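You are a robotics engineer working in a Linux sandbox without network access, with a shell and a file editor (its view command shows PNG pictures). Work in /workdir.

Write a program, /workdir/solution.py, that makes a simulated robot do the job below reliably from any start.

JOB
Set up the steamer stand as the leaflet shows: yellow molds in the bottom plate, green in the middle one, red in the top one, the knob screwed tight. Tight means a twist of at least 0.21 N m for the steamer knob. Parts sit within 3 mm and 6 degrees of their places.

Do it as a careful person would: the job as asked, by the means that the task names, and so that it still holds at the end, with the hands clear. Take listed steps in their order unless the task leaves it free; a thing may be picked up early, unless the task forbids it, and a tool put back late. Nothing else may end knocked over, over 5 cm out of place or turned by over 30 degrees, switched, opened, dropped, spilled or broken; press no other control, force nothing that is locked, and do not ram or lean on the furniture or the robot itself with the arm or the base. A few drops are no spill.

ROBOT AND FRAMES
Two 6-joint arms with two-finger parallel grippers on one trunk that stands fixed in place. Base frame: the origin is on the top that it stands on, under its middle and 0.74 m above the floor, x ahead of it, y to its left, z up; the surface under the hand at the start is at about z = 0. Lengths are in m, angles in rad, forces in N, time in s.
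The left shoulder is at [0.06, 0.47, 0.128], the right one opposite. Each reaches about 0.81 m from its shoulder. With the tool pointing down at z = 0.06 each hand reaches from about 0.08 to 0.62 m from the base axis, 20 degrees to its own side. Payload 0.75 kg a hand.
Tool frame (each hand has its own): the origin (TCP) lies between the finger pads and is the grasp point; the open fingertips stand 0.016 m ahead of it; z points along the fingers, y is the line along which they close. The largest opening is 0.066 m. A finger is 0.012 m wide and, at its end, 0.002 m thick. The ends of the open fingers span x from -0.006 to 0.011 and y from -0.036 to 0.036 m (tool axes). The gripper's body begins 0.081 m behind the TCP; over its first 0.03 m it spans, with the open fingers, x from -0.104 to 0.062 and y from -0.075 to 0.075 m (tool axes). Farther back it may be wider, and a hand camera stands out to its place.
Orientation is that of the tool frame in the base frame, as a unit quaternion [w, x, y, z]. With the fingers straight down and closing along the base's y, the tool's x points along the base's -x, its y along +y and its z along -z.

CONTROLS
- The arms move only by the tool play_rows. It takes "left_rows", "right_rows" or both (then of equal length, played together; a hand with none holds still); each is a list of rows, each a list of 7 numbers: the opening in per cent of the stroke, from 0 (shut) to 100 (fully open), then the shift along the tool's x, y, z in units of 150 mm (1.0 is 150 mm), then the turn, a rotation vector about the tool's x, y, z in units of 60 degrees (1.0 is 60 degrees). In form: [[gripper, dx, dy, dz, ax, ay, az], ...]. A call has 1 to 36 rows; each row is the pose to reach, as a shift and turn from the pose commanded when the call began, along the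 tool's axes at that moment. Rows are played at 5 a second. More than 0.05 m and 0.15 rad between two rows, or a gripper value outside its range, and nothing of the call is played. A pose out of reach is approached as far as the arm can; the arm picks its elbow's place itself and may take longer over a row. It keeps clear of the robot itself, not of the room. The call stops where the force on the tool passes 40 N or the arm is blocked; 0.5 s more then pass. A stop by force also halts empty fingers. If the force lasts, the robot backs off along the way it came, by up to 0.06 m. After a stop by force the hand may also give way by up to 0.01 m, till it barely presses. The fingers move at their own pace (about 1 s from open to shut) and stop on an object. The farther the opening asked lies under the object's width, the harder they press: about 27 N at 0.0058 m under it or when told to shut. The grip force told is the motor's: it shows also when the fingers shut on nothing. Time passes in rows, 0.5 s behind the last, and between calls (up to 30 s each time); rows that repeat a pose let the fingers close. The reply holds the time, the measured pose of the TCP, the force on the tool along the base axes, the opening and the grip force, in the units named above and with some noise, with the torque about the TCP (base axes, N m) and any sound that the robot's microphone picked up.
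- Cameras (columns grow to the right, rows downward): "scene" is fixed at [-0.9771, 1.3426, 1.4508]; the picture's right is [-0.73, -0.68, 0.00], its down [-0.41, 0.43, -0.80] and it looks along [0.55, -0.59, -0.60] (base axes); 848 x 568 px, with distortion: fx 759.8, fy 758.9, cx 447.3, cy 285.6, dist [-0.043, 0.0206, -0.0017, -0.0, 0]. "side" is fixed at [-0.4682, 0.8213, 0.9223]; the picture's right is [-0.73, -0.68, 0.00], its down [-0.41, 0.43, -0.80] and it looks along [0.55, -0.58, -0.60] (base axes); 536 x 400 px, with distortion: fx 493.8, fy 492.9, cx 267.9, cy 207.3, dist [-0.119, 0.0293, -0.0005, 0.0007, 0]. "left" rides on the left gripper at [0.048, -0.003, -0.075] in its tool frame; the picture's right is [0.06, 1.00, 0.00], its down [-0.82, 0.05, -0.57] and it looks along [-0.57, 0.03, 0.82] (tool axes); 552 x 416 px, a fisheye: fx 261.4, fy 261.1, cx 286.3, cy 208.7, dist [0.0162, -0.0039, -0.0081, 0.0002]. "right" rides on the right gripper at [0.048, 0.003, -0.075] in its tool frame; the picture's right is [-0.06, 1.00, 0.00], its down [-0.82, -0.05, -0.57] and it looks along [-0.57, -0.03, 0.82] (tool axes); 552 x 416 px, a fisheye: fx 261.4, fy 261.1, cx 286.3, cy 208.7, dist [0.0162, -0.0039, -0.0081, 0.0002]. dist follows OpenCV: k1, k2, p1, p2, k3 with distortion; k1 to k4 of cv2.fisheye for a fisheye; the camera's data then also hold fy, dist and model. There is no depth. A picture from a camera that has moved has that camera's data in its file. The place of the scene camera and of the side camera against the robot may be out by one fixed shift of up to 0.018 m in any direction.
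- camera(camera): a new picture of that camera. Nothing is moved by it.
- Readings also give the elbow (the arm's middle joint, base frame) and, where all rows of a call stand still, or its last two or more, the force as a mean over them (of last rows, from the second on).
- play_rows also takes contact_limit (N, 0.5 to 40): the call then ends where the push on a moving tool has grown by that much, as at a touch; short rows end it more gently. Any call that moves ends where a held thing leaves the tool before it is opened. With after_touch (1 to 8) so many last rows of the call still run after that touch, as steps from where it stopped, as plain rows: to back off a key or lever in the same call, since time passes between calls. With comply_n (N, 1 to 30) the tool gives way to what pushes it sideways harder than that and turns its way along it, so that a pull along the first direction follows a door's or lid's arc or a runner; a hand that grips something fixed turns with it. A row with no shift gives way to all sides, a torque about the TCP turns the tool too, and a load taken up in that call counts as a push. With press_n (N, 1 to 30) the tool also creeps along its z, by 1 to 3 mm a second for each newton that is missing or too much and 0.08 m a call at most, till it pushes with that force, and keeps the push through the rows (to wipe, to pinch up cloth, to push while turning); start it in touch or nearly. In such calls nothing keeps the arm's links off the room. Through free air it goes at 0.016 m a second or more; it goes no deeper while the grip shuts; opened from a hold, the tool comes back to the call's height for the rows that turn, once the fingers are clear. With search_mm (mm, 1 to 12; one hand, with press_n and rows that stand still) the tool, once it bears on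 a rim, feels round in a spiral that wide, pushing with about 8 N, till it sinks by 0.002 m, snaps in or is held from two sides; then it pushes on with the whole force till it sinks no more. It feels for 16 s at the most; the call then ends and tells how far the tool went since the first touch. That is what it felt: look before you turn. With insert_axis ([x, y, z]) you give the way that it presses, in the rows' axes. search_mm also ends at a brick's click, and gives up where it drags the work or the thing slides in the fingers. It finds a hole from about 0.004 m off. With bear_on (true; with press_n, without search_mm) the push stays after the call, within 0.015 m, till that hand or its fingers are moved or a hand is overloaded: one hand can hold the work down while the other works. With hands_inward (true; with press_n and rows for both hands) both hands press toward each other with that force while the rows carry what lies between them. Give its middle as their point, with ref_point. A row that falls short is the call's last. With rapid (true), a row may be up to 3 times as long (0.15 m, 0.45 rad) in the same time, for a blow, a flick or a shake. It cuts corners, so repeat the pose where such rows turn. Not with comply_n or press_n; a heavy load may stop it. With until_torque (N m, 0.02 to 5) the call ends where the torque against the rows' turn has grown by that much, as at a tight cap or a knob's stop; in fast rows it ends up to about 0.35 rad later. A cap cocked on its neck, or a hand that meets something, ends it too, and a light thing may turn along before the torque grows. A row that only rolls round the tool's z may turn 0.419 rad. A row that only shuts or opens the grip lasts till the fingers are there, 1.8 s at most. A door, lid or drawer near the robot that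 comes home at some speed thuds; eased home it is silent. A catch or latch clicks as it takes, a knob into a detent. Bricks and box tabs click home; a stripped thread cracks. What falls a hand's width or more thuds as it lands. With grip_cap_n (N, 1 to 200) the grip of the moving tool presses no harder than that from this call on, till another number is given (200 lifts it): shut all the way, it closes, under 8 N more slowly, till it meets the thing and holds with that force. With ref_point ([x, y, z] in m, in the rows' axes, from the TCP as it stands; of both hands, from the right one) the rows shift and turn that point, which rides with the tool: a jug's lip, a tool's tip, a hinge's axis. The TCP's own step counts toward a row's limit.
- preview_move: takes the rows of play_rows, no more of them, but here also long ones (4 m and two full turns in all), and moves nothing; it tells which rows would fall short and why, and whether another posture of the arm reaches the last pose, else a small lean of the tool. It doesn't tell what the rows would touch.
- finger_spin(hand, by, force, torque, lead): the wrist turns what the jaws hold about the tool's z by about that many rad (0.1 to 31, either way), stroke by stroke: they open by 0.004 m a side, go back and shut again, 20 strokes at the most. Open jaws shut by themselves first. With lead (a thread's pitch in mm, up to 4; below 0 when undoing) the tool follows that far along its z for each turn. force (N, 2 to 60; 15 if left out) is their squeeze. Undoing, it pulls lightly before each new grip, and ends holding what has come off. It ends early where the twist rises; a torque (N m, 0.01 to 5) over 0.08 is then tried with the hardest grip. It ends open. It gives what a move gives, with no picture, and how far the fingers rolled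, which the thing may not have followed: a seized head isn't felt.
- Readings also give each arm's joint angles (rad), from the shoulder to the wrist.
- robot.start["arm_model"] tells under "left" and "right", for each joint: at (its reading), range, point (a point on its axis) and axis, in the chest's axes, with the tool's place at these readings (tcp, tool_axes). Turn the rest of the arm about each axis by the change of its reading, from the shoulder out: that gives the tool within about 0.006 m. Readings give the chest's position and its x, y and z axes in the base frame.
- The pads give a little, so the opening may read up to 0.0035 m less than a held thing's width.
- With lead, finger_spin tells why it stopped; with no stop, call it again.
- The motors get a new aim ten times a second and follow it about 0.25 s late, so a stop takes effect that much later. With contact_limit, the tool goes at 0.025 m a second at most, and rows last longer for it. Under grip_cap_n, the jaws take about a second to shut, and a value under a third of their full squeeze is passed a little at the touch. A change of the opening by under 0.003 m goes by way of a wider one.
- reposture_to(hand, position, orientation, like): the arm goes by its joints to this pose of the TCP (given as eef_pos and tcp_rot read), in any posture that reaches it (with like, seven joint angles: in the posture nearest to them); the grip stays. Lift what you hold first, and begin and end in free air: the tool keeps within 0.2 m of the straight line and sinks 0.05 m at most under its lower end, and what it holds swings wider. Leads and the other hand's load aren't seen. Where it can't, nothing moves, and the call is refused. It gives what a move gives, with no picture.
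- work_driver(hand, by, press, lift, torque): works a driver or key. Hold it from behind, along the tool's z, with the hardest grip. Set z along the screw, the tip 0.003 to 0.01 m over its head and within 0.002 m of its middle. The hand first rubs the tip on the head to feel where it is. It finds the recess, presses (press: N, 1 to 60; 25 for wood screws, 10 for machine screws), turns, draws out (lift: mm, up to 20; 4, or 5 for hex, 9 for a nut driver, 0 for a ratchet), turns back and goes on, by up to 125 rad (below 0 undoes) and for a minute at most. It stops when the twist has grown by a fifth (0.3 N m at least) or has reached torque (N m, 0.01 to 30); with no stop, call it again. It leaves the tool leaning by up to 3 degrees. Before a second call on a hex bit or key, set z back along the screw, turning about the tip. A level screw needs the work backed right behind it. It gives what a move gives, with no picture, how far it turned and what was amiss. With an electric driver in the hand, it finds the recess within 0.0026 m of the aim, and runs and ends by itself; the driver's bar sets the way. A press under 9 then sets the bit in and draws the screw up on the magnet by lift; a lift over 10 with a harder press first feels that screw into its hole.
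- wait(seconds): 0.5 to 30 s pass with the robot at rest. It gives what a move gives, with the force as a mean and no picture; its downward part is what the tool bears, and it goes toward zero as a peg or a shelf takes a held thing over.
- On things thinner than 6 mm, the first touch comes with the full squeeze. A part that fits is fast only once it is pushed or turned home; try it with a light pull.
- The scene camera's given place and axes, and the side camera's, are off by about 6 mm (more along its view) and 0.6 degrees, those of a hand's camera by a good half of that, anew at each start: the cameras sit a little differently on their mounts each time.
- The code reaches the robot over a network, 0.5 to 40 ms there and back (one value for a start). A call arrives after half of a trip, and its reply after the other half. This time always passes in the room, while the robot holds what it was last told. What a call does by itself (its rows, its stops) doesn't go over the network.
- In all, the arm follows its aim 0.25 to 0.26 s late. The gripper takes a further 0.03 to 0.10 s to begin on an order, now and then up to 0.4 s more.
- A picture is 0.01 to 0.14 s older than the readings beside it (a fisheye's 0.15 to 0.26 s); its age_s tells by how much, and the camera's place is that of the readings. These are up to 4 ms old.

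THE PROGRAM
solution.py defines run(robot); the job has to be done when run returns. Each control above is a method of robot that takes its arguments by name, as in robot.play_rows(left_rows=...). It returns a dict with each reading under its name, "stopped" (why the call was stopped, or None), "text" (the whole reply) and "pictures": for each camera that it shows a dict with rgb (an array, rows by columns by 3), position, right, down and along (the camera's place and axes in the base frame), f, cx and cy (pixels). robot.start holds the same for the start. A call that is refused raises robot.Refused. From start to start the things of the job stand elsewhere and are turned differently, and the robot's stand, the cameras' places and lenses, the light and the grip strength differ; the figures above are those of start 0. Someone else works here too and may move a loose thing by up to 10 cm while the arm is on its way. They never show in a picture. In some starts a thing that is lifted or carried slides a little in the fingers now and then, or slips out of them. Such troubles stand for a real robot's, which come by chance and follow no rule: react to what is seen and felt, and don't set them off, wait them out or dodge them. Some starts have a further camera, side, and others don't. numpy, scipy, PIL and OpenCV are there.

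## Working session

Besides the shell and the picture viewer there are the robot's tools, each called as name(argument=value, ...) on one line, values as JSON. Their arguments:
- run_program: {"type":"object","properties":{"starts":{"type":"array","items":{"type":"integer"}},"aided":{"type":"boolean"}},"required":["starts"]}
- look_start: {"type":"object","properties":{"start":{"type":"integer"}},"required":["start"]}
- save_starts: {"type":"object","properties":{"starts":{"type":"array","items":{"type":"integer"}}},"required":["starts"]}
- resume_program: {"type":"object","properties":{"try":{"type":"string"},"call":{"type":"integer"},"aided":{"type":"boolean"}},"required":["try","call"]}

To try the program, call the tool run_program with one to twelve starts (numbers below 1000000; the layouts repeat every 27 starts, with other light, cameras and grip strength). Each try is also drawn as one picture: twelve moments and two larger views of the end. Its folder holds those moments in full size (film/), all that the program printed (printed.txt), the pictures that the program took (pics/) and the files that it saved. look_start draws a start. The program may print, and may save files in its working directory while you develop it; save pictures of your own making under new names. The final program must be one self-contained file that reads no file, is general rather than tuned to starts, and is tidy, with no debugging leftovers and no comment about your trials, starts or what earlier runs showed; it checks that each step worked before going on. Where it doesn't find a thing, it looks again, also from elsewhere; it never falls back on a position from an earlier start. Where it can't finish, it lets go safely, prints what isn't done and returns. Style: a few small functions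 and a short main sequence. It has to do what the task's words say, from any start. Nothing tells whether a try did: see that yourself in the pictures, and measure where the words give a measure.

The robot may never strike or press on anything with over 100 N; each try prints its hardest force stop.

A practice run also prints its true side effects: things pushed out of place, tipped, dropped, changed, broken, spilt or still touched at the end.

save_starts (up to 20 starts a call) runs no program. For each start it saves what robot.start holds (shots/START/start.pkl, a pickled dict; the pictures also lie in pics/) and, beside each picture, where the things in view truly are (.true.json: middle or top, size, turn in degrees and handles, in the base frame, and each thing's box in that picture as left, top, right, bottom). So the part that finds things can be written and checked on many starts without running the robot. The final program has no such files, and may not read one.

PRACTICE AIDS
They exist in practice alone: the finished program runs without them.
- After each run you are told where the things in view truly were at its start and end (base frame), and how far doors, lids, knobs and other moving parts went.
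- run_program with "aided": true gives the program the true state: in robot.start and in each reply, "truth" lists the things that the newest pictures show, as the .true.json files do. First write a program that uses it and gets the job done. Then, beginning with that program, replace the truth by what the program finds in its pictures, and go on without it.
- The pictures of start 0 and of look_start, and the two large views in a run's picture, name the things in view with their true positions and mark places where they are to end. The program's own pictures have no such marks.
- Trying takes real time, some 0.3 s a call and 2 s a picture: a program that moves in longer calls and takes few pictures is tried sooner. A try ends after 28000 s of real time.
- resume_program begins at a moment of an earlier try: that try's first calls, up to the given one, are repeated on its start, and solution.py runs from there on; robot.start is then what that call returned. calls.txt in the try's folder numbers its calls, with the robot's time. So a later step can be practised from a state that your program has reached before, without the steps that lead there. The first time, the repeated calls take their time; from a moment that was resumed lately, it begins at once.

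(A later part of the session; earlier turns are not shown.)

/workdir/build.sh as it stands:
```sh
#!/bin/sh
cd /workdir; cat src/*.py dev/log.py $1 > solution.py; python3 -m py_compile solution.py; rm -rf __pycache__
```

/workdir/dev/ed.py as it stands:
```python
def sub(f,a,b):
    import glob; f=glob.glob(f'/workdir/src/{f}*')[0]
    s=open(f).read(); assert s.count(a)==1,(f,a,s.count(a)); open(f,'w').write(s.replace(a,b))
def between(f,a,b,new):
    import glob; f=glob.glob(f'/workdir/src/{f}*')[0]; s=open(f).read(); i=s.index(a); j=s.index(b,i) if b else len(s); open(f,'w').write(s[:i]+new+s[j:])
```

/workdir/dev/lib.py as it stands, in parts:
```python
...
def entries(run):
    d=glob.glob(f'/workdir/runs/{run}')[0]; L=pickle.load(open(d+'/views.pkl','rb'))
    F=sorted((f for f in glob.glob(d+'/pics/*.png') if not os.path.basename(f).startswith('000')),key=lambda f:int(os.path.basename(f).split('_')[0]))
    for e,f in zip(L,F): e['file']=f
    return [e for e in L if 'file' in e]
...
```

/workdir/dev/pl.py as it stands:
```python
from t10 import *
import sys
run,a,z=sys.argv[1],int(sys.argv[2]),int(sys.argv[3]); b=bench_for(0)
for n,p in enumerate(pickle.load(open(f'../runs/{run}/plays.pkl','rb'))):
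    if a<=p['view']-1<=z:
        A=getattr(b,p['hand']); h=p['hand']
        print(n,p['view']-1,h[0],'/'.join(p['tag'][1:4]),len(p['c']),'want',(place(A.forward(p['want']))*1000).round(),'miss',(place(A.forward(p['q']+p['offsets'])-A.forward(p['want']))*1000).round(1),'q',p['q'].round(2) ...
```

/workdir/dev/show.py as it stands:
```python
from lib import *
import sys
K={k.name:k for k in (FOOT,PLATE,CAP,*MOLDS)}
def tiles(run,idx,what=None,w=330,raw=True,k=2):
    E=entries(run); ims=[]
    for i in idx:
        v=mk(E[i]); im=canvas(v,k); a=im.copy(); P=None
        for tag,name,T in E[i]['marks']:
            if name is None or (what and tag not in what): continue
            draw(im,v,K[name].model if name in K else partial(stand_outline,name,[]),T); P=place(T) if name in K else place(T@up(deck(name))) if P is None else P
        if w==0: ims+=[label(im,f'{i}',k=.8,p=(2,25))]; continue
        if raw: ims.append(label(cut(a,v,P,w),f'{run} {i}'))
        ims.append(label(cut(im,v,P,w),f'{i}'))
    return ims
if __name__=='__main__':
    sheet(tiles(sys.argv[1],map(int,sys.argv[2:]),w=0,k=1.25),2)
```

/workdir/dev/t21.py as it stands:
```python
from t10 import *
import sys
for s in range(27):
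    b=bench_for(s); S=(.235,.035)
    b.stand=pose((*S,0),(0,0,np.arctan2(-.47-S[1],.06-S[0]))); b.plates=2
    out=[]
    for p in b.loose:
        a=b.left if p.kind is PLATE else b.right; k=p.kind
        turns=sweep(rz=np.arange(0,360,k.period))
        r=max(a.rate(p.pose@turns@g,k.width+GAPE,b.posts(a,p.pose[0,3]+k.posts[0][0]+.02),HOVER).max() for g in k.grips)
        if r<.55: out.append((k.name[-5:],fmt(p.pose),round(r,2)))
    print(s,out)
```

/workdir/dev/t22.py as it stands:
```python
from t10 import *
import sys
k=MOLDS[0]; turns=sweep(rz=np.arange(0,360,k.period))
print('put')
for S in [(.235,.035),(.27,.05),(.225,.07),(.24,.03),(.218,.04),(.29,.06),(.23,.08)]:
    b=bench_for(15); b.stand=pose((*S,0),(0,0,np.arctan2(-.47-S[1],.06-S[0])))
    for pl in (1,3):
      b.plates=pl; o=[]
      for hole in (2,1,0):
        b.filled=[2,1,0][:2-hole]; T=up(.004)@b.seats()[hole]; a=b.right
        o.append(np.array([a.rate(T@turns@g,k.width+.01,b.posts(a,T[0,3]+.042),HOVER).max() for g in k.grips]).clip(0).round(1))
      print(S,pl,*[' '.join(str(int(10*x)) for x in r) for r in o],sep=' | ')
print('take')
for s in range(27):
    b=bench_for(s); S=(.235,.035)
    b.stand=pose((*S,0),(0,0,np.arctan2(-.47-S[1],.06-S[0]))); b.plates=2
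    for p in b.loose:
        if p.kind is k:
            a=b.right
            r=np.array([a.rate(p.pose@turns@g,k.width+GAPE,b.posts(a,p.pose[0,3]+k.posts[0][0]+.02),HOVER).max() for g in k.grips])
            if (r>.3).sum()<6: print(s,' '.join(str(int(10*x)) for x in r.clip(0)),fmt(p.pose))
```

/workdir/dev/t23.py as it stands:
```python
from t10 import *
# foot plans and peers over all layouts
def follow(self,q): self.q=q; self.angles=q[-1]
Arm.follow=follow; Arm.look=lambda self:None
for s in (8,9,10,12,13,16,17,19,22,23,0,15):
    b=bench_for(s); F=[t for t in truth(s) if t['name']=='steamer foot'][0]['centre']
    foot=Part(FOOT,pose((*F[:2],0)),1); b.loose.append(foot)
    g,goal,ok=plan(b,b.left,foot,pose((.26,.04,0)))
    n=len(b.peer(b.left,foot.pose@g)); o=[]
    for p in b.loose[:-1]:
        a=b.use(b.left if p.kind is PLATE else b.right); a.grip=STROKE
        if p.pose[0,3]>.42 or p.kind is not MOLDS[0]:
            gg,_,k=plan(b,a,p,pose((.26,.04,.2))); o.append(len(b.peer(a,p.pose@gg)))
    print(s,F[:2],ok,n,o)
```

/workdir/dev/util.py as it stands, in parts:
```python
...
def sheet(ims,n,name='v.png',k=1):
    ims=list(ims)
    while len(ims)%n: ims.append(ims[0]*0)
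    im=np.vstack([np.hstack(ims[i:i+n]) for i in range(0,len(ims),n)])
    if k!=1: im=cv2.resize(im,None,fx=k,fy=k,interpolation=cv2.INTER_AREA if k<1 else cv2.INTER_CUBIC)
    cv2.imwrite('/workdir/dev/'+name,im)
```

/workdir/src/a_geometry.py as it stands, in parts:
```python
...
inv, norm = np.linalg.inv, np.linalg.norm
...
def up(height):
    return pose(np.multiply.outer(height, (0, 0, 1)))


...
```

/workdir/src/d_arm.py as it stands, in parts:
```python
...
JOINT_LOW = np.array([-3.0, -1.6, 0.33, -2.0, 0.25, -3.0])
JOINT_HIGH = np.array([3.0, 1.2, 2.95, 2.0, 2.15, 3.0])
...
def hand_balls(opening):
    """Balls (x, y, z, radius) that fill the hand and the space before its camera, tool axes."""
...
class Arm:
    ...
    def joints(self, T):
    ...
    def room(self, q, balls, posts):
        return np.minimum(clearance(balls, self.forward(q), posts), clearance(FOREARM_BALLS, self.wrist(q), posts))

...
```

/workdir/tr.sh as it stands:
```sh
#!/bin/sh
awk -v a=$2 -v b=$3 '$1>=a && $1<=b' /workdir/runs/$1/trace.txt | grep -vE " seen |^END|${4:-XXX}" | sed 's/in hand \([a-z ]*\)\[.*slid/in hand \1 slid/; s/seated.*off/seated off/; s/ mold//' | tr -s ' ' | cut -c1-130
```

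```bash
cd /workdir/dev && (python3 t22.py > /tmp/t22a.txt; python3 t23.py > /tmp/t23a.txt) 2>&1 | tail -3; python3 - <<'E'
from ed import *
between('d_','        q = self.joints(poses)\n        both','        return np.tanh(1.5 * ease)','''        q, raised = self.joints(poses), self.joints(up(rise) @ poses)
        limits = [0.05 + norm(q - other, axis=1) / 2 for other in self.refused]
        for angles in (q, raised):
            limits += [np.minimum(angles - JOINT_LOW, JOINT_HIGH - angles).min(1) / 0.3,
                       self.room(angles, hand_balls(opening), posts).min(1)]
        ease = np.min(limits, 0)
''')
E
cd ..; ./build.sh; cd dev; (python3 t21.py | grep -v '\[\]' | cut -c1-200; python3 t22.py > /tmp/t22b.txt; python3 t23.py > /tmp/t23b.txt ) & python3 t20.py 1 | cut -c1-200; wait; diff /tmp/t22a.txt /tmp/t22b.txt | cut -c1-200 | head -20;  diff /tmp/t23a.txt /tmp/t23b.txt | cut -c1-200 | head -20
```

```text
9 [('plate', '[222. 427.  13.] t[0. 0.] h3.0', np.float64(0.41))]
10 [('plate', '[211. 444.  13.] t[0. 0.] h93.0', np.float64(0.36))]
0 plate 0/1 fetch True [-0.21  0.   28.    0.11  0.16] 27 [0.06 0.47 0.12 0.19] [ 0.   1.6 -0.8] [ 0.4 -0.2  2.4 -0.3  1.4  2.7] [-0.3  1.4  2.7]
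0 plate 0/1 True [-1.16  0.07 31.    0.09  0.16] 0 [0.06 0.47 0.12 0.19] [-0.3  1.4  2.7] [ 0.4 -0.2  2.4 -0.4  1.4  2.6] [ 0.3  1.  -0.6]
9 plate 0/2 True [-0.06  0.09 31.    0.11  0.16] 0 [0.06 0.47 0.12 0.19] [-0.2  1.5  2.9] [-0.1 -0.1  2.3 -0.2  1.5  2.8] [ 0.4  1.  -0.8]
10 plate 0/2 True [-1.86  0.04 35.    0.11  0.09] 0 [0.06 0.47 0.12 0.19] [ 0.2  1.5 -2.9] [-0.4 -0.1  2.3  0.2  1.5 -2.8] [ 0.1  0.9 -0.3]
22 plate 0/1 fetch True [-0.49  0.   28.    0.11  0.16] 27 [0.06 0.47 0.12 0.19] [ 0.   1.6 -0.8] [ 0.4 -0.2  2.4 -0.4  1.4  2.6] [-0.4  1.4  2.6]
22 plate 0/1 True [-0.92  0.05 27.    0.08  0.16] 0 [0.06 0.47 0.12 0.19] [-0.4  1.4  2.6] [ 0.4 -0.2  2.4 -0.4  1.4  2.6] [ 0.1  0.9 -0.1]
702 [[-1.86  0.    5.    0.    0.04]
 [ 0.93  0.   11.    0.03  0.06]
 [ 1.74  0.   24.    0.11  0.13]
 [ 5.48  3.29 36.    0.11  0.16]
 [ 5.7  12.12 46.    0.11  0.16]]
```

run_program(starts=[108,114,124,125,126,127,128,129,130,131,133,134], aided=true)

```text
start 108: the program ran to its end; ended at 664 s after 225 calls; force stops 0; side effects: none; picture: runs/026_start108/film.png
truly, at the start (base frame, m): steamer foot middle [0.223, 0.068, 0.091], turned 30.0 degrees; steamer plate middle [0.217, 0.468, 0.033], turned -179.0 degrees; batter mold middle [0.245, -0.1, 0.024], turned -95.0 degrees; batter mold middle [0.302, -0.24, 0.024], turned -95.0 degrees; batter mold middle [0.378, -0.18, 0.024], turned -95.0 degrees; steamer plate middle [0.201, 0.259, 0.033], turned 29.0 degrees; batter mold middle [0.239, -0.167, 0.024], turned -95.0 degrees; batter mold middle [0.315, -0.107, 0.024], turned -95.0 degrees; batter mold middle [0.372, -0.247, 0.024], turned -95.0 degrees; steamer plate middle [0.399, 0.347, 0.033], turned -32.0 degrees; batter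 mold middle [0.233, -0.234, 0.024], turned -95.0 degrees; batter mold middle [0.309, -0.174, 0.024], turned -95.0 degrees; batter mold middle [0.404, -0.101, 0.024], turned -109.0 degrees; steamer knob middle [0.296, -0.311, 0.028], turned -95.0 degrees; steamer mold board middle [0.306, -0.207, 0.005], turned -95.0 degrees; steamer stand leaflet middle [0.586, -0.038, 0.133], turned -87.0 degrees
truly, at the end (base frame, m): steamer foot middle [0.223, 0.068, 0.091], turned 30.0 degrees; steamer plate middle [0.217, 0.468, 0.033], turned -179.0 degrees; batter mold middle [0.202, 0.1, 0.039], turned -97.0 degrees; batter mold middle [0.302, -0.24, 0.024], turned -95.0 degrees; batter mold middle [0.378, -0.18, 0.024], turned -95.0 degrees; steamer plate middle [0.223, 0.068, 0.053], turned 95.0 degrees; batter mold middle [0.239, -0.167, 0.024], turned -95.0 degrees; batter mold middle [0.315, -0.107, 0.024], turned -95.0 degrees; batter mold middle [0.372, -0.247, 0.024], turned -95.0 degrees; steamer plate middle [0.399, 0.347, 0.033], turned -32.0 degrees; batter mold middle [0.233, -0.234, 0.024], turned -95.0 degrees; batter mold middle [0.309, -0.174, 0.024], turned -95.0 degrees; batter mold middle [0.404, -0.101, 0.024], turned -109.0 degrees; steamer knob middle [0.296, -0.311, 0.028], turned -95.0 degrees; steamer plate board middle [0.333, 0.349, 0.005], turned -92.0 degrees; steamer mold board middle [0.306, -0.207, 0.005], turned -95.0 degrees
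Trouble: the yellow mold does not sit in its hole
Trouble: the right arm has no clear way
Trouble: the right arm has no clear way
Trouble: the right arm has no clear way
Trouble: the right arm has no clear way
Trouble: the right arm has no clear way
Not done: yellow molds, plate 2, green molds, plate 3, red molds, knob

start 114: the program ran to its end; ended at 1242 s after 595 calls; force stops 0; side effects: none; picture: runs/026_start114/film.png
truly, at the start (base frame, m): steamer foot middle [0.245, 0.051, 0.091], turned -162.0 degrees; steamer plate middle [0.236, 0.48, 0.033], turned -88.0 degrees; batter mold middle [0.135, -0.104, 0.014], turned -84.0 degrees; batter mold middle [0.29, -0.244, 0.024], turned -90.0 degrees; batter mold middle [0.36, -0.177, 0.024], turned -90.0 degrees; steamer plate middle [0.241, 0.332, 0.033], turned -88.0 degrees; batter mold middle [0.22, -0.177, 0.024], turned -90.0 degrees; batter mold middle [0.29, -0.11, 0.024], turned -90.0 degrees; batter mold middle [0.36, -0.244, 0.024], turned -90.0 degrees; steamer plate middle [0.369, 0.41, 0.033], turned -28.0 degrees; batter mold middle [0.22, -0.244, 0.024], turned -90.0 degrees; batter mold middle [0.29, -0.177, 0.024], turned -90.0 degrees; batter mold middle [0.36, -0.11, 0.024], turned -90.0 degrees; steamer knob middle [0.29, -0.315, 0.028], turned -90.0 degrees; steamer mold board middle [0.29, -0.21, 0.005], turned -90.0 degrees; steamer stand leaflet middle [0.538, 0.024, 0.133], turned -95.0 degrees
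truly, at the end (base frame, m): steamer foot middle [0.246, 0.05, 0.091], turned -164.0 degrees; steamer plate middle [0.246, 0.05, 0.142], turned 100.0 degrees; batter mold middle [0.221, 0.082, 0.032], turned 153.0 degrees; batter mold middle [0.23, 0.013, 0.032], turned 59.0 degrees; batter mold middle [0.286, 0.056, 0.033], turned 79.0 degrees; steamer plate middle [0.245, 0.05, 0.052], turned -22.0 degrees; batter mold middle [0.285, 0.058, 0.077], turned 69.0 degrees; batter mold middle [0.219, 0.082, 0.077], turned 153.0 degrees; batter mold middle [0.232, 0.015, 0.077], turned 31.0 degrees; steamer plate middle [0.245, 0.051, 0.097], turned -140.0 degrees; batter mold middle [0.232, 0.012, 0.122], turned 10.0 degrees; batter mold middle [0.285, 0.057, 0.122], turned -86.0 degrees; batter mold middle [0.219, 0.081, 0.122], turned 171.0 degrees; steamer knob middle [0.246, 0.05, 0.182], turned -163.0 degrees; steamer plate board middle [0.303, 0.408, 0.005], turned -88.0 degrees; steamer mold board middle [0.29, -0.21, 0.005], turned -90.0 degrees

start 124: the program ran to its end; ended at 1316 s after 635 calls; force stops 0; side effects: none; picture: runs/026_start124/film.png
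truly, at the start (base frame, m): steamer foot middle [0.358, -0.009, 0.091], turned 67.0 degrees; steamer plate middle [0.276, 0.394, 0.033], turned -90.0 degrees; batter mold middle [0.273, -0.159, 0.024], turned -101.0 degrees; batter mold middle [0.316, -0.304, 0.024], turned -101.0 degrees; batter mold middle [0.43, -0.252, 0.024], turned -98.0 degrees; steamer plate middle [0.276, 0.246, 0.033], turned -90.0 degrees; batter mold middle [0.26, -0.225, 0.024], turned -101.0 degrees; batter mold middle [0.342, -0.172, 0.024], turned -101.0 degrees; batter mold middle [0.385, -0.317, 0.024], turned -101.0 degrees; steamer plate middle [0.406, 0.32, 0.033], turned -30.0 degrees; batter mold middle [0.248, -0.29, 0.024], turned -101.0 degrees; batter mold middle [0.329, -0.238, 0.024], turned -101.0 degrees; batter mold middle [0.411, -0.186, 0.024], turned -101.0 degrees; steamer knob middle [0.303, -0.374, 0.028], turned -101.0 degrees; steamer mold board middle [0.323, -0.271, 0.005], turned -101.0 degrees; steamer stand leaflet middle [0.612, 0.021, 0.133], turned -88.0 degrees
truly, at the end (base frame, m): steamer foot middle [0.272, 0.052, 0.091], turned 71.0 degrees; steamer plate middle [0.272, 0.053, 0.142], turned -24.0 degrees; batter mold middle [0.248, 0.084, 0.032], turned 157.0 degrees; batter mold middle [0.255, 0.017, 0.032], turned -114.0 degrees; batter mold middle [0.312, 0.056, 0.033], turned 53.0 degrees; steamer plate middle [0.271, 0.052, 0.052], turned -25.0 degrees; batter mold middle [0.248, 0.084, 0.077], turned -87.0 degrees; batter mold middle [0.312, 0.056, 0.077], turned 41.0 degrees; batter mold middle [0.255, 0.016, 0.077], turned -87.0 degrees; steamer plate middle [0.271, 0.052, 0.097], turned -145.0 degrees; batter mold middle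 [0.312, 0.056, 0.122], turned 75.0 degrees; batter mold middle [0.254, 0.016, 0.122], turned -114.0 degrees; batter mold middle [0.249, 0.086, 0.122], turned -66.0 degrees; steamer knob middle [0.272, 0.052, 0.182], turned -170.0 degrees; steamer mold board middle [0.323, -0.271, 0.005], turned -101.0 degrees; steamer plate board middle [0.34, 0.32, 0.005], turned -90.0 degrees

start 125: the program ran to its end; ended at 1442 s after 706 calls; force stops 0; side effects: none; picture: runs/026_start125/film.png
truly, at the start (base frame, m): steamer foot middle [0.319, 0.012, 0.091], turned -114.0 degrees; steamer plate middle [0.276, 0.394, 0.033], turned -90.0 degrees; batter mold middle [0.186, -0.141, 0.014], turned -160.0 degrees; batter mold middle [0.34, -0.294, 0.024], turned -90.0 degrees; batter mold middle [0.41, -0.227, 0.024], turned -90.0 degrees; steamer plate middle [0.276, 0.246, 0.033], turned -90.0 degrees; batter mold middle [0.27, -0.227, 0.024], turned -90.0 degrees; batter mold middle [0.328, -0.156, 0.024], turned 113.0 degrees; batter mold middle [0.41, -0.294, 0.024], turned -90.0 degrees; steamer plate middle [0.406, 0.32, 0.033], turned -30.0 degrees; batter mold middle [0.27, -0.294, 0.024], turned -90.0 degrees; batter mold middle [0.34, -0.227, 0.024], turned -90.0 degrees; batter mold middle [0.435, -0.166, 0.024], turned 101.0 degrees; steamer knob middle [0.34, -0.365, 0.028], turned -90.0 degrees; steamer stand leaflet middle [0.59, -0.007, 0.133], turned -90.0 degrees; steamer mold board middle [0.34, -0.26, 0.005], turned -90.0 degrees
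truly, at the end (base frame, m): steamer foot middle [0.268, 0.052, 0.091], turned -111.0 degrees; steamer plate middle [0.268, 0.052, 0.142], turned -24.0 degrees; batter mold middle [0.245, 0.086, 0.033], turned 93.0 degrees; batter mold middle [0.251, 0.018, 0.033], turned 64.0 degrees; batter mold middle [0.309, 0.055, 0.032], turned 74.0 degrees; steamer plate middle [0.268, 0.052, 0.052], turned -26.0 degrees; batter mold middle [0.308, 0.056, 0.077], turned 76.0 degrees; batter mold middle [0.246, 0.085, 0.077], turned 127.0 degrees; batter mold middle [0.252, 0.017, 0.077], turned -114.0 degrees; steamer plate middle [0.268, 0.052, 0.097], turned -145.0 degrees; batter mold middle [0.307, 0.056, 0.122], turned -91.0 degrees; batter mold middle [0.251, 0.015, 0.122], turned 44.0 degrees; batter mold middle [0.245, 0.084, 0.122], turned 69.0 degrees; steamer knob middle [0.268, 0.052, 0.182], turned -122.0 degrees; steamer plate board middle [0.34, 0.32, 0.005], turned -90.0 degrees; steamer mold board middle [0.34, -0.26, 0.005], turned -90.0 degrees
Trouble: the red mold does not sit in its hole

start 126: the program ran to its end; ended at 1526 s after 754 calls; force stops 0; side effects: none; picture: runs/026_start126/film.png
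truly, at the start (base frame, m): steamer foot middle [0.27, 0.029, 0.091], turned -166.0 degrees; steamer plate middle [0.226, 0.444, 0.033], turned -90.0 degrees; batter mold middle [0.177, -0.125, 0.024], turned -90.0 degrees; batter mold middle [0.246, -0.26, 0.024], turned -90.0 degrees; batter mold middle [0.317, -0.194, 0.024], turned -90.0 degrees; steamer plate middle [0.226, 0.296, 0.033], turned -90.0 degrees; batter mold middle [0.177, -0.192, 0.024], turned -90.0 degrees; batter mold middle [0.266, -0.129, 0.024], turned 119.0 degrees; batter mold middle [0.316, -0.261, 0.024], turned -90.0 degrees; steamer plate middle [0.356, 0.37, 0.033], turned -30.0 degrees; batter mold middle [0.176, -0.259, 0.024], turned -90.0 degrees; batter mold middle [0.247, -0.193, 0.024], turned -90.0 degrees; batter mold middle [0.379, -0.115, 0.014], turned 24.0 degrees; steamer knob middle [0.246, -0.331, 0.028], turned -90.0 degrees; steamer mold board middle [0.247, -0.226, 0.005], turned -90.0 degrees; steamer stand leaflet middle [0.561, 0.055, 0.133], turned -88.0 degrees
truly, at the end (base frame, m): steamer foot middle [0.268, 0.044, 0.091], turned -178.0 degrees; steamer plate middle [0.268, 0.044, 0.142], turned -34.0 degrees; batter mold middle [0.25, 0.08, 0.032], turned 128.0 degrees; batter mold middle [0.246, 0.011, 0.032], turned 36.0 degrees; batter mold middle [0.308, 0.041, 0.033], turned 55.0 degrees; steamer plate middle [0.268, 0.044, 0.052], turned -34.0 degrees; batter mold middle [0.309, 0.042, 0.077], turned -112.0 degrees; batter mold middle [0.25, 0.079, 0.077], turned -3.0 degrees; batter mold middle [0.245, 0.011, 0.077], turned 25.0 degrees; steamer plate middle [0.268, 0.044, 0.097], turned -154.0 degrees; batter mold middle [0.247, 0.01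, 0.122], turned 164.0 degrees; batter mold middle [0.309, 0.041, 0.122], turned -97.0 degrees; batter mold middle [0.251, 0.081, 0.122], turned -61.0 degrees; steamer knob middle [0.268, 0.044, 0.182], turned 135.0 degrees; steamer plate board middle [0.29, 0.37, 0.005], turned -90.0 degrees; steamer mold board middle [0.247, -0.226, 0.005], turned -90.0 degrees
Trouble: the left arm stopped: stopped in row 9 (left hand): the held thing left the tool; the commanded pose is now the measured one
Trouble: the left arm stopped: out of reach

start 127: the program ran to its end; ended at 629 s after 290 calls; force stops 0; side effects: none; picture: runs/026_start127/film.png
truly, at the start (base frame, m): steamer foot middle [0.381, 0.074, 0.091], turned 168.0 degrees; steamer plate middle [0.28, 0.43, 0.033], turned -87.0 degrees; batter mold middle [0.172, -0.143, 0.014], turned -114.0 degrees; batter mold middle [0.337, -0.257, 0.024], turned -91.0 degrees; batter mold middle [0.408, -0.192, 0.024], turned -91.0 degrees; steamer plate middle [0.288, 0.282, 0.033], turned -87.0 degrees; batter mold middle [0.268, -0.189, 0.024], turned -91.0 degrees; batter mold middle [0.34, -0.123, 0.024], turned -91.0 degrees; batter mold middle [0.407, -0.259, 0.024], turned -91.0 degrees; steamer plate middle [0.414, 0.363, 0.033], turned -27.0 degrees; batter mold middle [0.267, -0.256, 0.024], turned -91.0 degrees; batter mold middle [0.338, -0.19, 0.024], turned -91.0 degrees; batter mold middle [0.41, -0.125, 0.024], turned -91.0 degrees; steamer knob middle [0.336, -0.328, 0.028], turned -91.0 degrees; steamer plate board middle [0.348, 0.36, 0.005], turned -87.0 degrees; steamer mold board middle [0.338, -0.223, 0.005], turned -91.0 degrees
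truly, at the end (base frame, m): steamer foot middle [0.261, 0.043, 0.091], turned 166.0 degrees; steamer plate middle [0.28, 0.43, 0.033], turned -87.0 degrees; batter mold middle [0.234, 0.072, 0.033], turned -140.0 degrees; batter mold middle [0.248, 0.004, 0.033], turned 61.0 degrees; batter mold middle [0.3, 0.05, 0.033], turned -30.0 degrees; steamer plate middle [0.261, 0.042, 0.053], turned -18.0 degrees; batter mold middle [0.264, -0.179, 0.024], turned 46.0 degrees; batter mold middle [0.34, -0.123, 0.024], turned -91.0 degrees; batter mold middle [0.407, -0.259, 0.024], turned -91.0 degrees; steamer plate middle [0.261, 0.043, 0.098], turned -33.0 degrees; batter mold middle [0.267, -0.256, 0.024], turned -91.0 degrees; batter mold middle [0.338, -0.19, 0.024], turned -91.0 degrees; batter mold middle [0.41, -0.125, 0.024], turned -91.0 degrees; steamer knob middle [0.336, -0.328, 0.028], turned -91.0 degrees; steamer plate board middle [0.348, 0.36, 0.005], turned -87.0 degrees; steamer mold board middle [0.338, -0.223, 0.005], turned -91.0 degrees
Trouble: the right hand met something
Trouble: the right arm has no clear way
Trouble: the right arm has no clear way
Trouble: the right arm stopped: out of reach
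Trouble: the right arm stopped: out of reach
Trouble: the right arm stopped: out of reach
Not done: green molds, plate 3, red molds, knob
Trouble: the right arm stopped: out of reach
Trouble: the right arm stopped: stopped in row 36 (right hand): the arm was blocked; the commanded pose is now the measured one

start 128: the program ran to its end; ended at 1238 s after 599 calls; force stops 0; side effects: none; picture: runs/026_start128/film.png
truly, at the start (base frame, m): steamer foot middle [0.204, 0.01, 0.091], turned 40.0 degrees; steamer plate middle [0.276, 0.394, 0.033], turned -90.0 degrees; batter mold middle [0.24, -0.152, 0.024], turned -95.0 degrees; batter mold middle [0.298, -0.291, 0.024], turned -95.0 degrees; batter mold middle [0.374, -0.231, 0.024], turned -95.0 degrees; steamer plate middle [0.276, 0.246, 0.033], turned -90.0 degrees; batter mold middle [0.234, -0.219, 0.024], turned -95.0 degrees; batter mold middle [0.31, -0.158, 0.024], turned -95.0 degrees; batter mold middle [0.368, -0.297, 0.024], turned -95.0 degrees; steamer plate middle [0.406, 0.32, 0.033], turned -30.0 degrees; batter mold middle [0.229, -0.285, 0.024], turned -95.0 degrees; batter mold middle [0.304, -0.225, 0.024], turned -95.0 degrees; batter mold middle [0.379, -0.164, 0.024], turned -95.0 degrees; steamer knob middle [0.292, -0.362, 0.028], turned -95.0 degrees; steamer stand leaflet middle [0.605, 0.03, 0.133], turned -90.0 degrees; steamer mold board middle [0.301, -0.257, 0.005], turned -95.0 degrees
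truly, at the end (base frame, m): steamer foot middle [0.228, 0.038, 0.091], turned 36.0 degrees; steamer plate middle [0.227, 0.038, 0.142], turned -24.0 degrees; batter mold middle [0.202, 0.069, 0.033], turned -77.0 degrees; batter mold middle [0.212, 0.001, 0.032], turned -107.0 degrees; batter mold middle [0.266, 0.043, 0.032], turned 60.0 degrees; steamer plate middle [0.227, 0.038, 0.052], turned -22.0 degrees; batter mold middle [0.267, 0.042, 0.077], turned -90.0 degrees; batter mold middle [0.203, 0.069, 0.077], turned -80.0 degrees; batter mold middle [0.211, 0.0, 0.077], turned -17.0 degrees; steamer plate middle [0.227, 0.037, 0.097], turned -144.0 degrees; batter mold middle [0.212, 0.001, 0.122], turned -159.0 degrees; batter mold middle [0.267, 0.041, 0.122], turned -69.0 degrees; batter mold middle [0.203, 0.07, 0.122], turned -67.0 degrees; steamer knob middle [0.228, 0.038, 0.182], turned -5.0 degrees; steamer mold board middle [0.301, -0.257, 0.005], turned -95.0 degrees; steamer plate board middle [0.34, 0.32, 0.005], turned -90.0 degrees

start 129: the program ran to its end; ended at 1267 s after 611 calls; force stops 0; side effects: none; picture: runs/026_start129/film.png
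truly, at the start (base frame, m): steamer foot middle [0.252, 0.047, 0.091], turned 142.0 degrees; steamer plate middle [0.276, 0.427, 0.033], turned -86.0 degrees; batter mold middle [0.257, -0.117, 0.024], turned -101.0 degrees; batter mold middle [0.301, -0.262, 0.024], turned -101.0 degrees; batter mold middle [0.382, -0.21, 0.024], turned -101.0 degrees; steamer plate middle [0.227, 0.256, 0.033], turned 77.0 degrees; batter mold middle [0.244, -0.183, 0.024], turned -101.0 degrees; batter mold middle [0.326, -0.131, 0.024], turned -101.0 degrees; batter mold middle [0.369, -0.275, 0.024], turned -101.0 degrees; steamer plate middle [0.411, 0.361, 0.033], turned -26.0 degrees; batter mold middle [0.232, -0.249, 0.024], turned -101.0 degrees; batter mold middle [0.313, -0.196, 0.024], turned -101.0 degrees; batter mold middle [0.395, -0.144, 0.024], turned -101.0 degrees; steamer knob middle [0.287, -0.332, 0.028], turned -101.0 degrees; steamer mold board middle [0.307, -0.229, 0.005], turned -101.0 degrees; steamer stand leaflet middle [0.609, 0.015, 0.133], turned -91.0 degrees
truly, at the end (base frame, m): steamer foot middle [0.253, 0.046, 0.091], turned 142.0 degrees; steamer plate middle [0.253, 0.046, 0.142], turned -21.0 degrees; batter mold middle [0.227, 0.077, 0.033], turned -82.0 degrees; batter mold middle [0.238, 0.009, 0.032], turned -102.0 degrees; batter mold middle [0.291, 0.052, 0.032], turned 35.0 degrees; steamer plate middle [0.252, 0.046, 0.052], turned -21.0 degrees; batter mold middle [0.239, 0.009, 0.077], turned -53.0 degrees; batter mold middle [0.227, 0.077, 0.077], turned -83.0 degrees; batter mold middle [0.292, 0.052, 0.077], turned 57.0 degrees; steamer plate middle [0.253, 0.046, 0.097], turned -141.0 degrees; batter mold middle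 [0.239, 0.009, 0.122], turned 176.0 degrees; batter mold middle [0.228, 0.077, 0.122], turned -73.0 degrees; batter mold middle [0.293, 0.051, 0.122], turned 37.0 degrees; steamer knob middle [0.253, 0.046, 0.182], turned 13.0 degrees; steamer mold board middle [0.307, -0.229, 0.005], turned -101.0 degrees; steamer plate board middle [0.345, 0.357, 0.005], turned -86.0 degrees
Trouble: the left arm stopped: stopped in row 12 (left hand): the held thing left the tool; the commanded pose is now the measured one

start 130: the program ran to its end; ended at 1309 s after 627 calls; force stops 0; side effects: none; picture: runs/026_start130/film.png
truly, at the start (base frame, m): steamer foot middle [0.344, 0.046, 0.091], turned -138.0 degrees; steamer plate middle [0.218, 0.463, 0.033], turned 78.0 degrees; batter mold middle [0.199, -0.125, 0.014], turned -98.0 degrees; batter mold middle [0.33, -0.273, 0.024], turned -91.0 degrees; batter mold middle [0.401, -0.207, 0.024], turned -91.0 degrees; steamer plate middle [0.276, 0.246, 0.033], turned -90.0 degrees; batter mold middle [0.261, -0.204, 0.024], turned -91.0 degrees; batter mold middle [0.332, -0.139, 0.024], turned -91.0 degrees; batter mold middle [0.4, -0.274, 0.024], turned -91.0 degrees; steamer plate middle [0.406, 0.32, 0.033], turned -30.0 degrees; batter mold middle [0.26, -0.271, 0.024], turned -91.0 degrees; batter mold middle [0.331, -0.206, 0.024], turned -91.0 degrees; batter mold middle [0.402, -0.14, 0.024], turned -91.0 degrees; steamer knob middle [0.329, -0.344, 0.028], turned -91.0 degrees; steamer mold board middle [0.331, -0.239, 0.005], turned -91.0 degrees; steamer stand leaflet middle [0.607, 0.004, 0.133], turned -92.0 degrees
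truly, at the end (base frame, m): steamer foot middle [0.264, 0.056, 0.091], turned -137.0 degrees; steamer plate middle [0.264, 0.055, 0.142], turned -143.0 degrees; batter mold middle [0.24, 0.088, 0.032], turned 126.0 degrees; batter mold middle [0.247, 0.02, 0.033], turned 35.0 degrees; batter mold middle [0.303, 0.06, 0.033], turned -33.0 degrees; steamer plate middle [0.264, 0.056, 0.052], turned -24.0 degrees; batter mold middle [0.304, 0.06, 0.077], turned -87.0 degrees; batter mold middle [0.241, 0.088, 0.077], turned -66.0 degrees; batter mold middle [0.247, 0.019, 0.077], turned 17.0 degrees; steamer plate middle [0.264, 0.056, 0.097], turned -144.0 degrees; batter mold middle [0.304, 0.059, 0.122], turned 90.0 degrees; batter mold middle [0.248, 0.018, 0.122], turned -122.0 degrees; batter mold middle [0.239, 0.087, 0.122], turned -65.0 degrees; steamer knob middle [0.264, 0.056, 0.182], turned -31.0 degrees; steamer plate board middle [0.34, 0.32, 0.005], turned -90.0 degrees; steamer mold board middle [0.331, -0.239, 0.005], turned -91.0 degrees

start 131: the program ran to its end; ended at 1311 s after 627 calls; force stops 0; side effects: none; picture: runs/026_start131/film.png
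truly, at the start (base frame, m): steamer foot middle [0.357, -0.031, 0.091], turned -54.0 degrees; steamer plate middle [0.206, 0.346, 0.033], turned -94.0 degrees; batter mold middle [0.271, -0.185, 0.024], turned -92.0 degrees; batter mold middle [0.337, -0.321, 0.024], turned -92.0 degrees; batter mold middle [0.409, -0.256, 0.024], turned -92.0 degrees; steamer plate middle [0.276, 0.196, 0.033], turned -90.0 degrees; batter mold middle [0.269, -0.252, 0.024], turned -92.0 degrees; batter mold middle [0.341, -0.187, 0.024], turned -92.0 degrees; batter mold middle [0.407, -0.323, 0.024], turned -92.0 degrees; steamer plate middle [0.406, 0.27, 0.033], turned -30.0 degrees; batter mold middle [0.267, -0.319, 0.024], turned -92.0 degrees; batter mold middle [0.339, -0.254, 0.024], turned -92.0 degrees; batter mold middle [0.411, -0.189, 0.024], turned -92.0 degrees; steamer knob middle [0.335, -0.392, 0.028], turned -92.0 degrees; steamer mold board middle [0.338, -0.287, 0.005], turned -92.0 degrees; steamer stand leaflet middle [0.608, -0.066, 0.133], turned -87.0 degrees
truly, at the end (base frame, m): steamer foot middle [0.255, 0.053, 0.091], turned -52.0 degrees; steamer plate middle [0.255, 0.052, 0.142], turned -27.0 degrees; batter mold middle [0.233, 0.087, 0.033], turned -106.0 degrees; batter mold middle [0.295, 0.054, 0.032], turned 72.0 degrees; batter mold middle [0.236, 0.016, 0.033], turned 62.0 degrees; steamer plate middle [0.255, 0.053, 0.052], turned -27.0 degrees; batter mold middle [0.233, 0.087, 0.077], turned -68.0 degrees; batter mold middle [0.295, 0.055, 0.077], turned 51.0 degrees; batter mold middle [0.236, 0.017, 0.077], turned 18.0 degrees; steamer plate middle [0.255, 0.053, 0.097], turned -147.0 degrees; batter mold middle [0.236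, 0.017, 0.122], turned 40.0 degrees; batter mold middle [0.295, 0.054, 0.122], turned 42.0 degrees; batter mold middle [0.233, 0.087, 0.122], turned -170.0 degrees; steamer knob middle [0.255, 0.053, 0.182], turned 8.0 degrees; steamer mold board middle [0.338, -0.287, 0.005], turned -92.0 degrees; steamer plate board middle [0.34, 0.27, 0.005], turned -90.0 degrees

start 133: the program ran to its end; ended at 1414 s after 671 calls; force stops 0; side effects: none; picture: runs/026_start133/film.png
truly, at the start (base frame, m): steamer foot middle [0.153, 0.06, 0.091], turned -148.0 degrees; steamer plate middle [0.276, 0.394, 0.033], turned -90.0 degrees; batter mold middle [0.181, -0.149, 0.014], turned 95.0 degrees; batter mold middle [0.34, -0.281, 0.024], turned -88.0 degrees; batter mold middle [0.409, -0.212, 0.024], turned -88.0 degrees; steamer plate middle [0.276, 0.246, 0.033], turned -90.0 degrees; batter mold middle [0.269, -0.216, 0.024], turned -88.0 degrees; batter mold middle [0.337, -0.147, 0.024], turned -88.0 degrees; batter mold middle [0.41, -0.279, 0.024], turned -88.0 degrees; steamer plate middle [0.406, 0.32, 0.033], turned -30.0 degrees; batter mold middle [0.27, -0.283, 0.024], turned -88.0 degrees; batter mold middle [0.339, -0.214, 0.024], turned -88.0 degrees; batter mold middle [0.407, -0.145, 0.024], turned -88.0 degrees; steamer knob middle [0.342, -0.352, 0.028], turned -88.0 degrees; steamer mold board middle [0.339, -0.247, 0.005], turned -88.0 degrees; steamer stand leaflet middle [0.605, 0.03, 0.133], turned -90.0 degrees
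truly, at the end (base frame, m): steamer foot middle [0.238, 0.055, 0.091], turned -154.0 degrees; steamer plate middle [0.238, 0.055, 0.142], turned -30.0 degrees; batter mold middle [0.217, 0.09, 0.032], turned -36.0 degrees; batter mold middle [0.217, 0.021, 0.033], turned 63.0 degrees; batter mold middle [0.278, 0.055, 0.032], turned 83.0 degrees; steamer plate middle [0.238, 0.055, 0.052], turned -30.0 degrees; batter mold middle [0.278, 0.054, 0.077], turned 49.0 degrees; batter mold middle [0.217, 0.09, 0.077], turned -75.0 degrees; batter mold middle [0.218, 0.02, 0.077], turned 42.0 degrees; steamer plate middle [0.238, 0.055, 0.097], turned -150.0 degrees; batter mold middle [0.218, 0.02, 0.122], turned -168.0 degrees; batter mold middle [0.278, 0.055, 0.122], turned -64.0 degrees; batter mold middle [0.219, 0.089, 0.122], turned -72.0 degrees; steamer knob middle [0.238, 0.055, 0.182], turned -53.0 degrees; steamer plate board middle [0.34, 0.32, 0.005], turned -90.0 degrees; steamer mold board middle [0.339, -0.247, 0.005], turned -88.0 degrees
Trouble: the left arm stopped: out of reach

start 134: the program ran to its end; ended at 1277 s after 631 calls; force stops 0; side effects: none; picture: runs/026_start134/film.png
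truly, at the start (base frame, m): steamer foot middle [0.285, 0.004, 0.091], turned -66.0 degrees; steamer plate middle [0.276, 0.344, 0.033], turned -90.0 degrees; batter mold middle [0.177, -0.171, 0.014], turned 65.0 degrees; batter mold middle [0.349, -0.351, 0.024], turned 59.0 degrees; batter mold middle [0.413, -0.289, 0.024], turned -92.0 degrees; steamer plate middle [0.276, 0.196, 0.033], turned -90.0 degrees; batter mold middle [0.217, -0.281, 0.018], turned -138.0 degrees; batter mold middle [0.345, -0.22, 0.024], turned -92.0 degrees; batter mold middle [0.411, -0.356, 0.024], turned -92.0 degrees; steamer plate middle [0.406, 0.27, 0.033], turned -30.0 degrees; batter mold middle [0.271, -0.352, 0.024], turned -92.0 degrees; batter mold middle [0.343, -0.287, 0.024], turned -92.0 degrees; batter mold middle [0.415, -0.222, 0.024], turned -92.0 degrees; steamer knob middle [0.339, -0.425, 0.028], turned -92.0 degrees; steamer mold board middle [0.342, -0.32, 0.005], turned -92.0 degrees; steamer plate board middle [0.34, 0.27, 0.005], turned -90.0 degrees
truly, at the end (base frame, m): steamer foot middle [0.266, 0.049, 0.091], turned -69.0 degrees; steamer plate middle [0.265, 0.049, 0.142], turned -24.0 degrees; batter mold middle [0.243, 0.081, 0.033], turned 42.0 degrees; batter mold middle [0.25, 0.011, 0.032], turned -152.0 degrees; batter mold middle [0.306, 0.053, 0.033], turned 88.0 degrees; steamer plate middle [0.266, 0.049, 0.052], turned -24.0 degrees; batter mold middle [0.249, 0.013, 0.077], turned 148.0 degrees; batter mold middle [0.242, 0.081, 0.077], turned -65.0 degrees; batter mold middle [0.306, 0.053, 0.077], turned 89.0 degrees; steamer plate middle [0.266, 0.049, 0.097], turned -144.0 degrees; batter mold middle [0.25, 0.013,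 0.122], turned -125.0 degrees; batter mold middle [0.305, 0.053, 0.122], turned -46.0 degrees; batter mold middle [0.241, 0.081, 0.122], turned -55.0 degrees; steamer knob middle [0.266, 0.049, 0.182], turned -30.0 degrees; steamer plate board middle [0.34, 0.27, 0.005], turned -90.0 degrees; steamer mold board middle [0.342, -0.32, 0.005], turned -92.0 degrees
```

```bash
cd /workdir; cp -r src old/src_026; grep torques runs/026*/trace.txt | sed 's/.*start//; s/.trace.txt//' | tr -s ' ' | cut -c1-110; ./tr.sh 026_start108 28 50; grep " seen " runs/026_start108/trace.txt | awk '$1>=39 && $1<=41' | tr -s ' ' | cut -c1-100 | tail -4; cd dev; python3 pl.py 026_start108 33 33 | cut -c1-170;  python3 -c "
from show import *
E=entries('026_start108')
for i in (31,32,33,34,35): print(i,[(t['centre'],t['tilt']) for t in E[i]['truth'] if 'batter' in t['name'] and t['centre'][2]>.03])
sheet(tiles('026_start108',[32,33,34,35],w=0,k=1.25),2)"
```

```text
114:125 torques 0.07 [0.19 0.26 0.27 0.35 0.39 0.4 0.36] [0.3, 1.4, 9.5] 0.0312
124:142 torques 0.0825 [0.29 0.32 0.35 0.43 0.42] [-2.3, 2.4, 11.1] 0.0312
125:150 torques 0.08 [0.27 0.23 0.32 0.39 0.39 0.36] [0.7, -1.4, 11.4] 0.0312
126:143 torques 0.0675 [0.24 0.31 0.32 0.33 0.41 0.4 ] [2.9, -5.7, 15.7] 0.0313
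126:151 torques 0.065 [0.38 0.38 0.44 0.4 ] [-1.9, 1.1, 12.0] 0.0311
128:125 torques 0.1075 [0.22 0.18 0.24 0.32 0.36 0.36 0.37 0.39] [0.0, -1.6, 16.6] 0.0309
129:135 torques 0.085 [0.24 0.24 0.28 0.3 0.4 0.38 0.44] [-1.6, 1.0, 15.2] 0.0315
130:133 torques 0.0925 [0.18 0.32 0.3 0.35 0.38 0.41] [0.7, -1.4, 14.0] 0.0313
131:134 torques 0.085 [0.26 0.22 0.32 0.34 0.36 0.4 0.46] [-0.1, -2.7, 16.0] 0.0314
133:135 torques 0.0775 [0.28 0.28 0.31 0.32 0.4 0.42] [-2.0, 2.8, 16.1] 0.0312
133:143 torques 0.075 [0.44 0.38 0.38 0.34] [0.8, -2.9, 14.5] 0.0312
134:135 torques 0.05 [0.22 0.24 0.28 0.35 0.36 0.41 0.42] [0.3, -0.6, 12.2] 0.0311
28 stand 1 [226.1 69.7 -0.6] t[-0.5 0.1] h-110.8 [] 0.69
28 shares [0. 0. 0.]
28 plan yellow 0 0.91 0.83
30 again yellow [246.2 -97.5 24.3] t[-0. -0.] h0.0 0.74
30 plan yellow 0 0.92 0.83
32 again yellow [245.6 -96.7 25.5] t[-0.8 -0.1] h0.3 0.59
33 in hand yellow slid [-0.7 0.7 -0.7] t[ 0. -0.1] h0.0 [0.63, 0.59] 0.0424
34 in hand yellow slid [0.1 0. 3.8] t[-10.7 -0.4] h0.0 [0.37, 0.6] 0.0412
34 stand 1 [222.2 69.4 -2. ] t[-0.1 -0. ] h-110.8 [] 0.84
34 down False [0.5 0.7 9.2]
36 seated off [-1.1 -2.8 7.6] t[11.7 17.9] h-124.9 0.75
36 TROUBLE the yellow does not sit in its hole
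41 stand 1 [225.9 68.3 0.1] t[-0.4 0.1] h-115.9 [] 0.62
41 shares [0. 0. 0.96]
41 plan yellow 0 0.38 0.74
43 again yellow [200.1 101.7 38.3] t[-21.3 -1.8] h3.8 0.71
43 plan yellow 0 -0.42 0.66
44 TROUBLE the right arm has no clear way
49 stand 1 [225.7 68.6 -0.4] t[-0.4 0.1] h-115.7 [] 0.68
49 shares [0. 0. 0.99]
49 plan yellow 0 0.38 0.74
40 seen green mold [ 379.4 -248. 18.2] t[-0. 0.] h0.0 0.68
40 seen green mold [ 324.4 -101.9 16.5] t[-0.6 1.6] h-0.1 0.69
40 seen red mold [ 239.7 -226.7 11.1] t[-4. -8.9] h0.9 0.58
41 seen yellow mold [205.5 103.4 34.4] t[-20.5 -0.1] h1.0 0.72
78 33 r follow/travel/go 32 want [199. 100.  87.] miss [-2.2 -0.3 -1.9] q [ 1.5   0.8   0.9  -0.53  1.34  1.47] F [0.2, 3.4, 2.2] 0.0412  
31 []
32 []
33 [([0.245, -0.099, 0.052], 0)]
34 [([0.204, 0.099, 0.066], 32)]
35 [([0.202, 0.1, 0.038], 21)]
```

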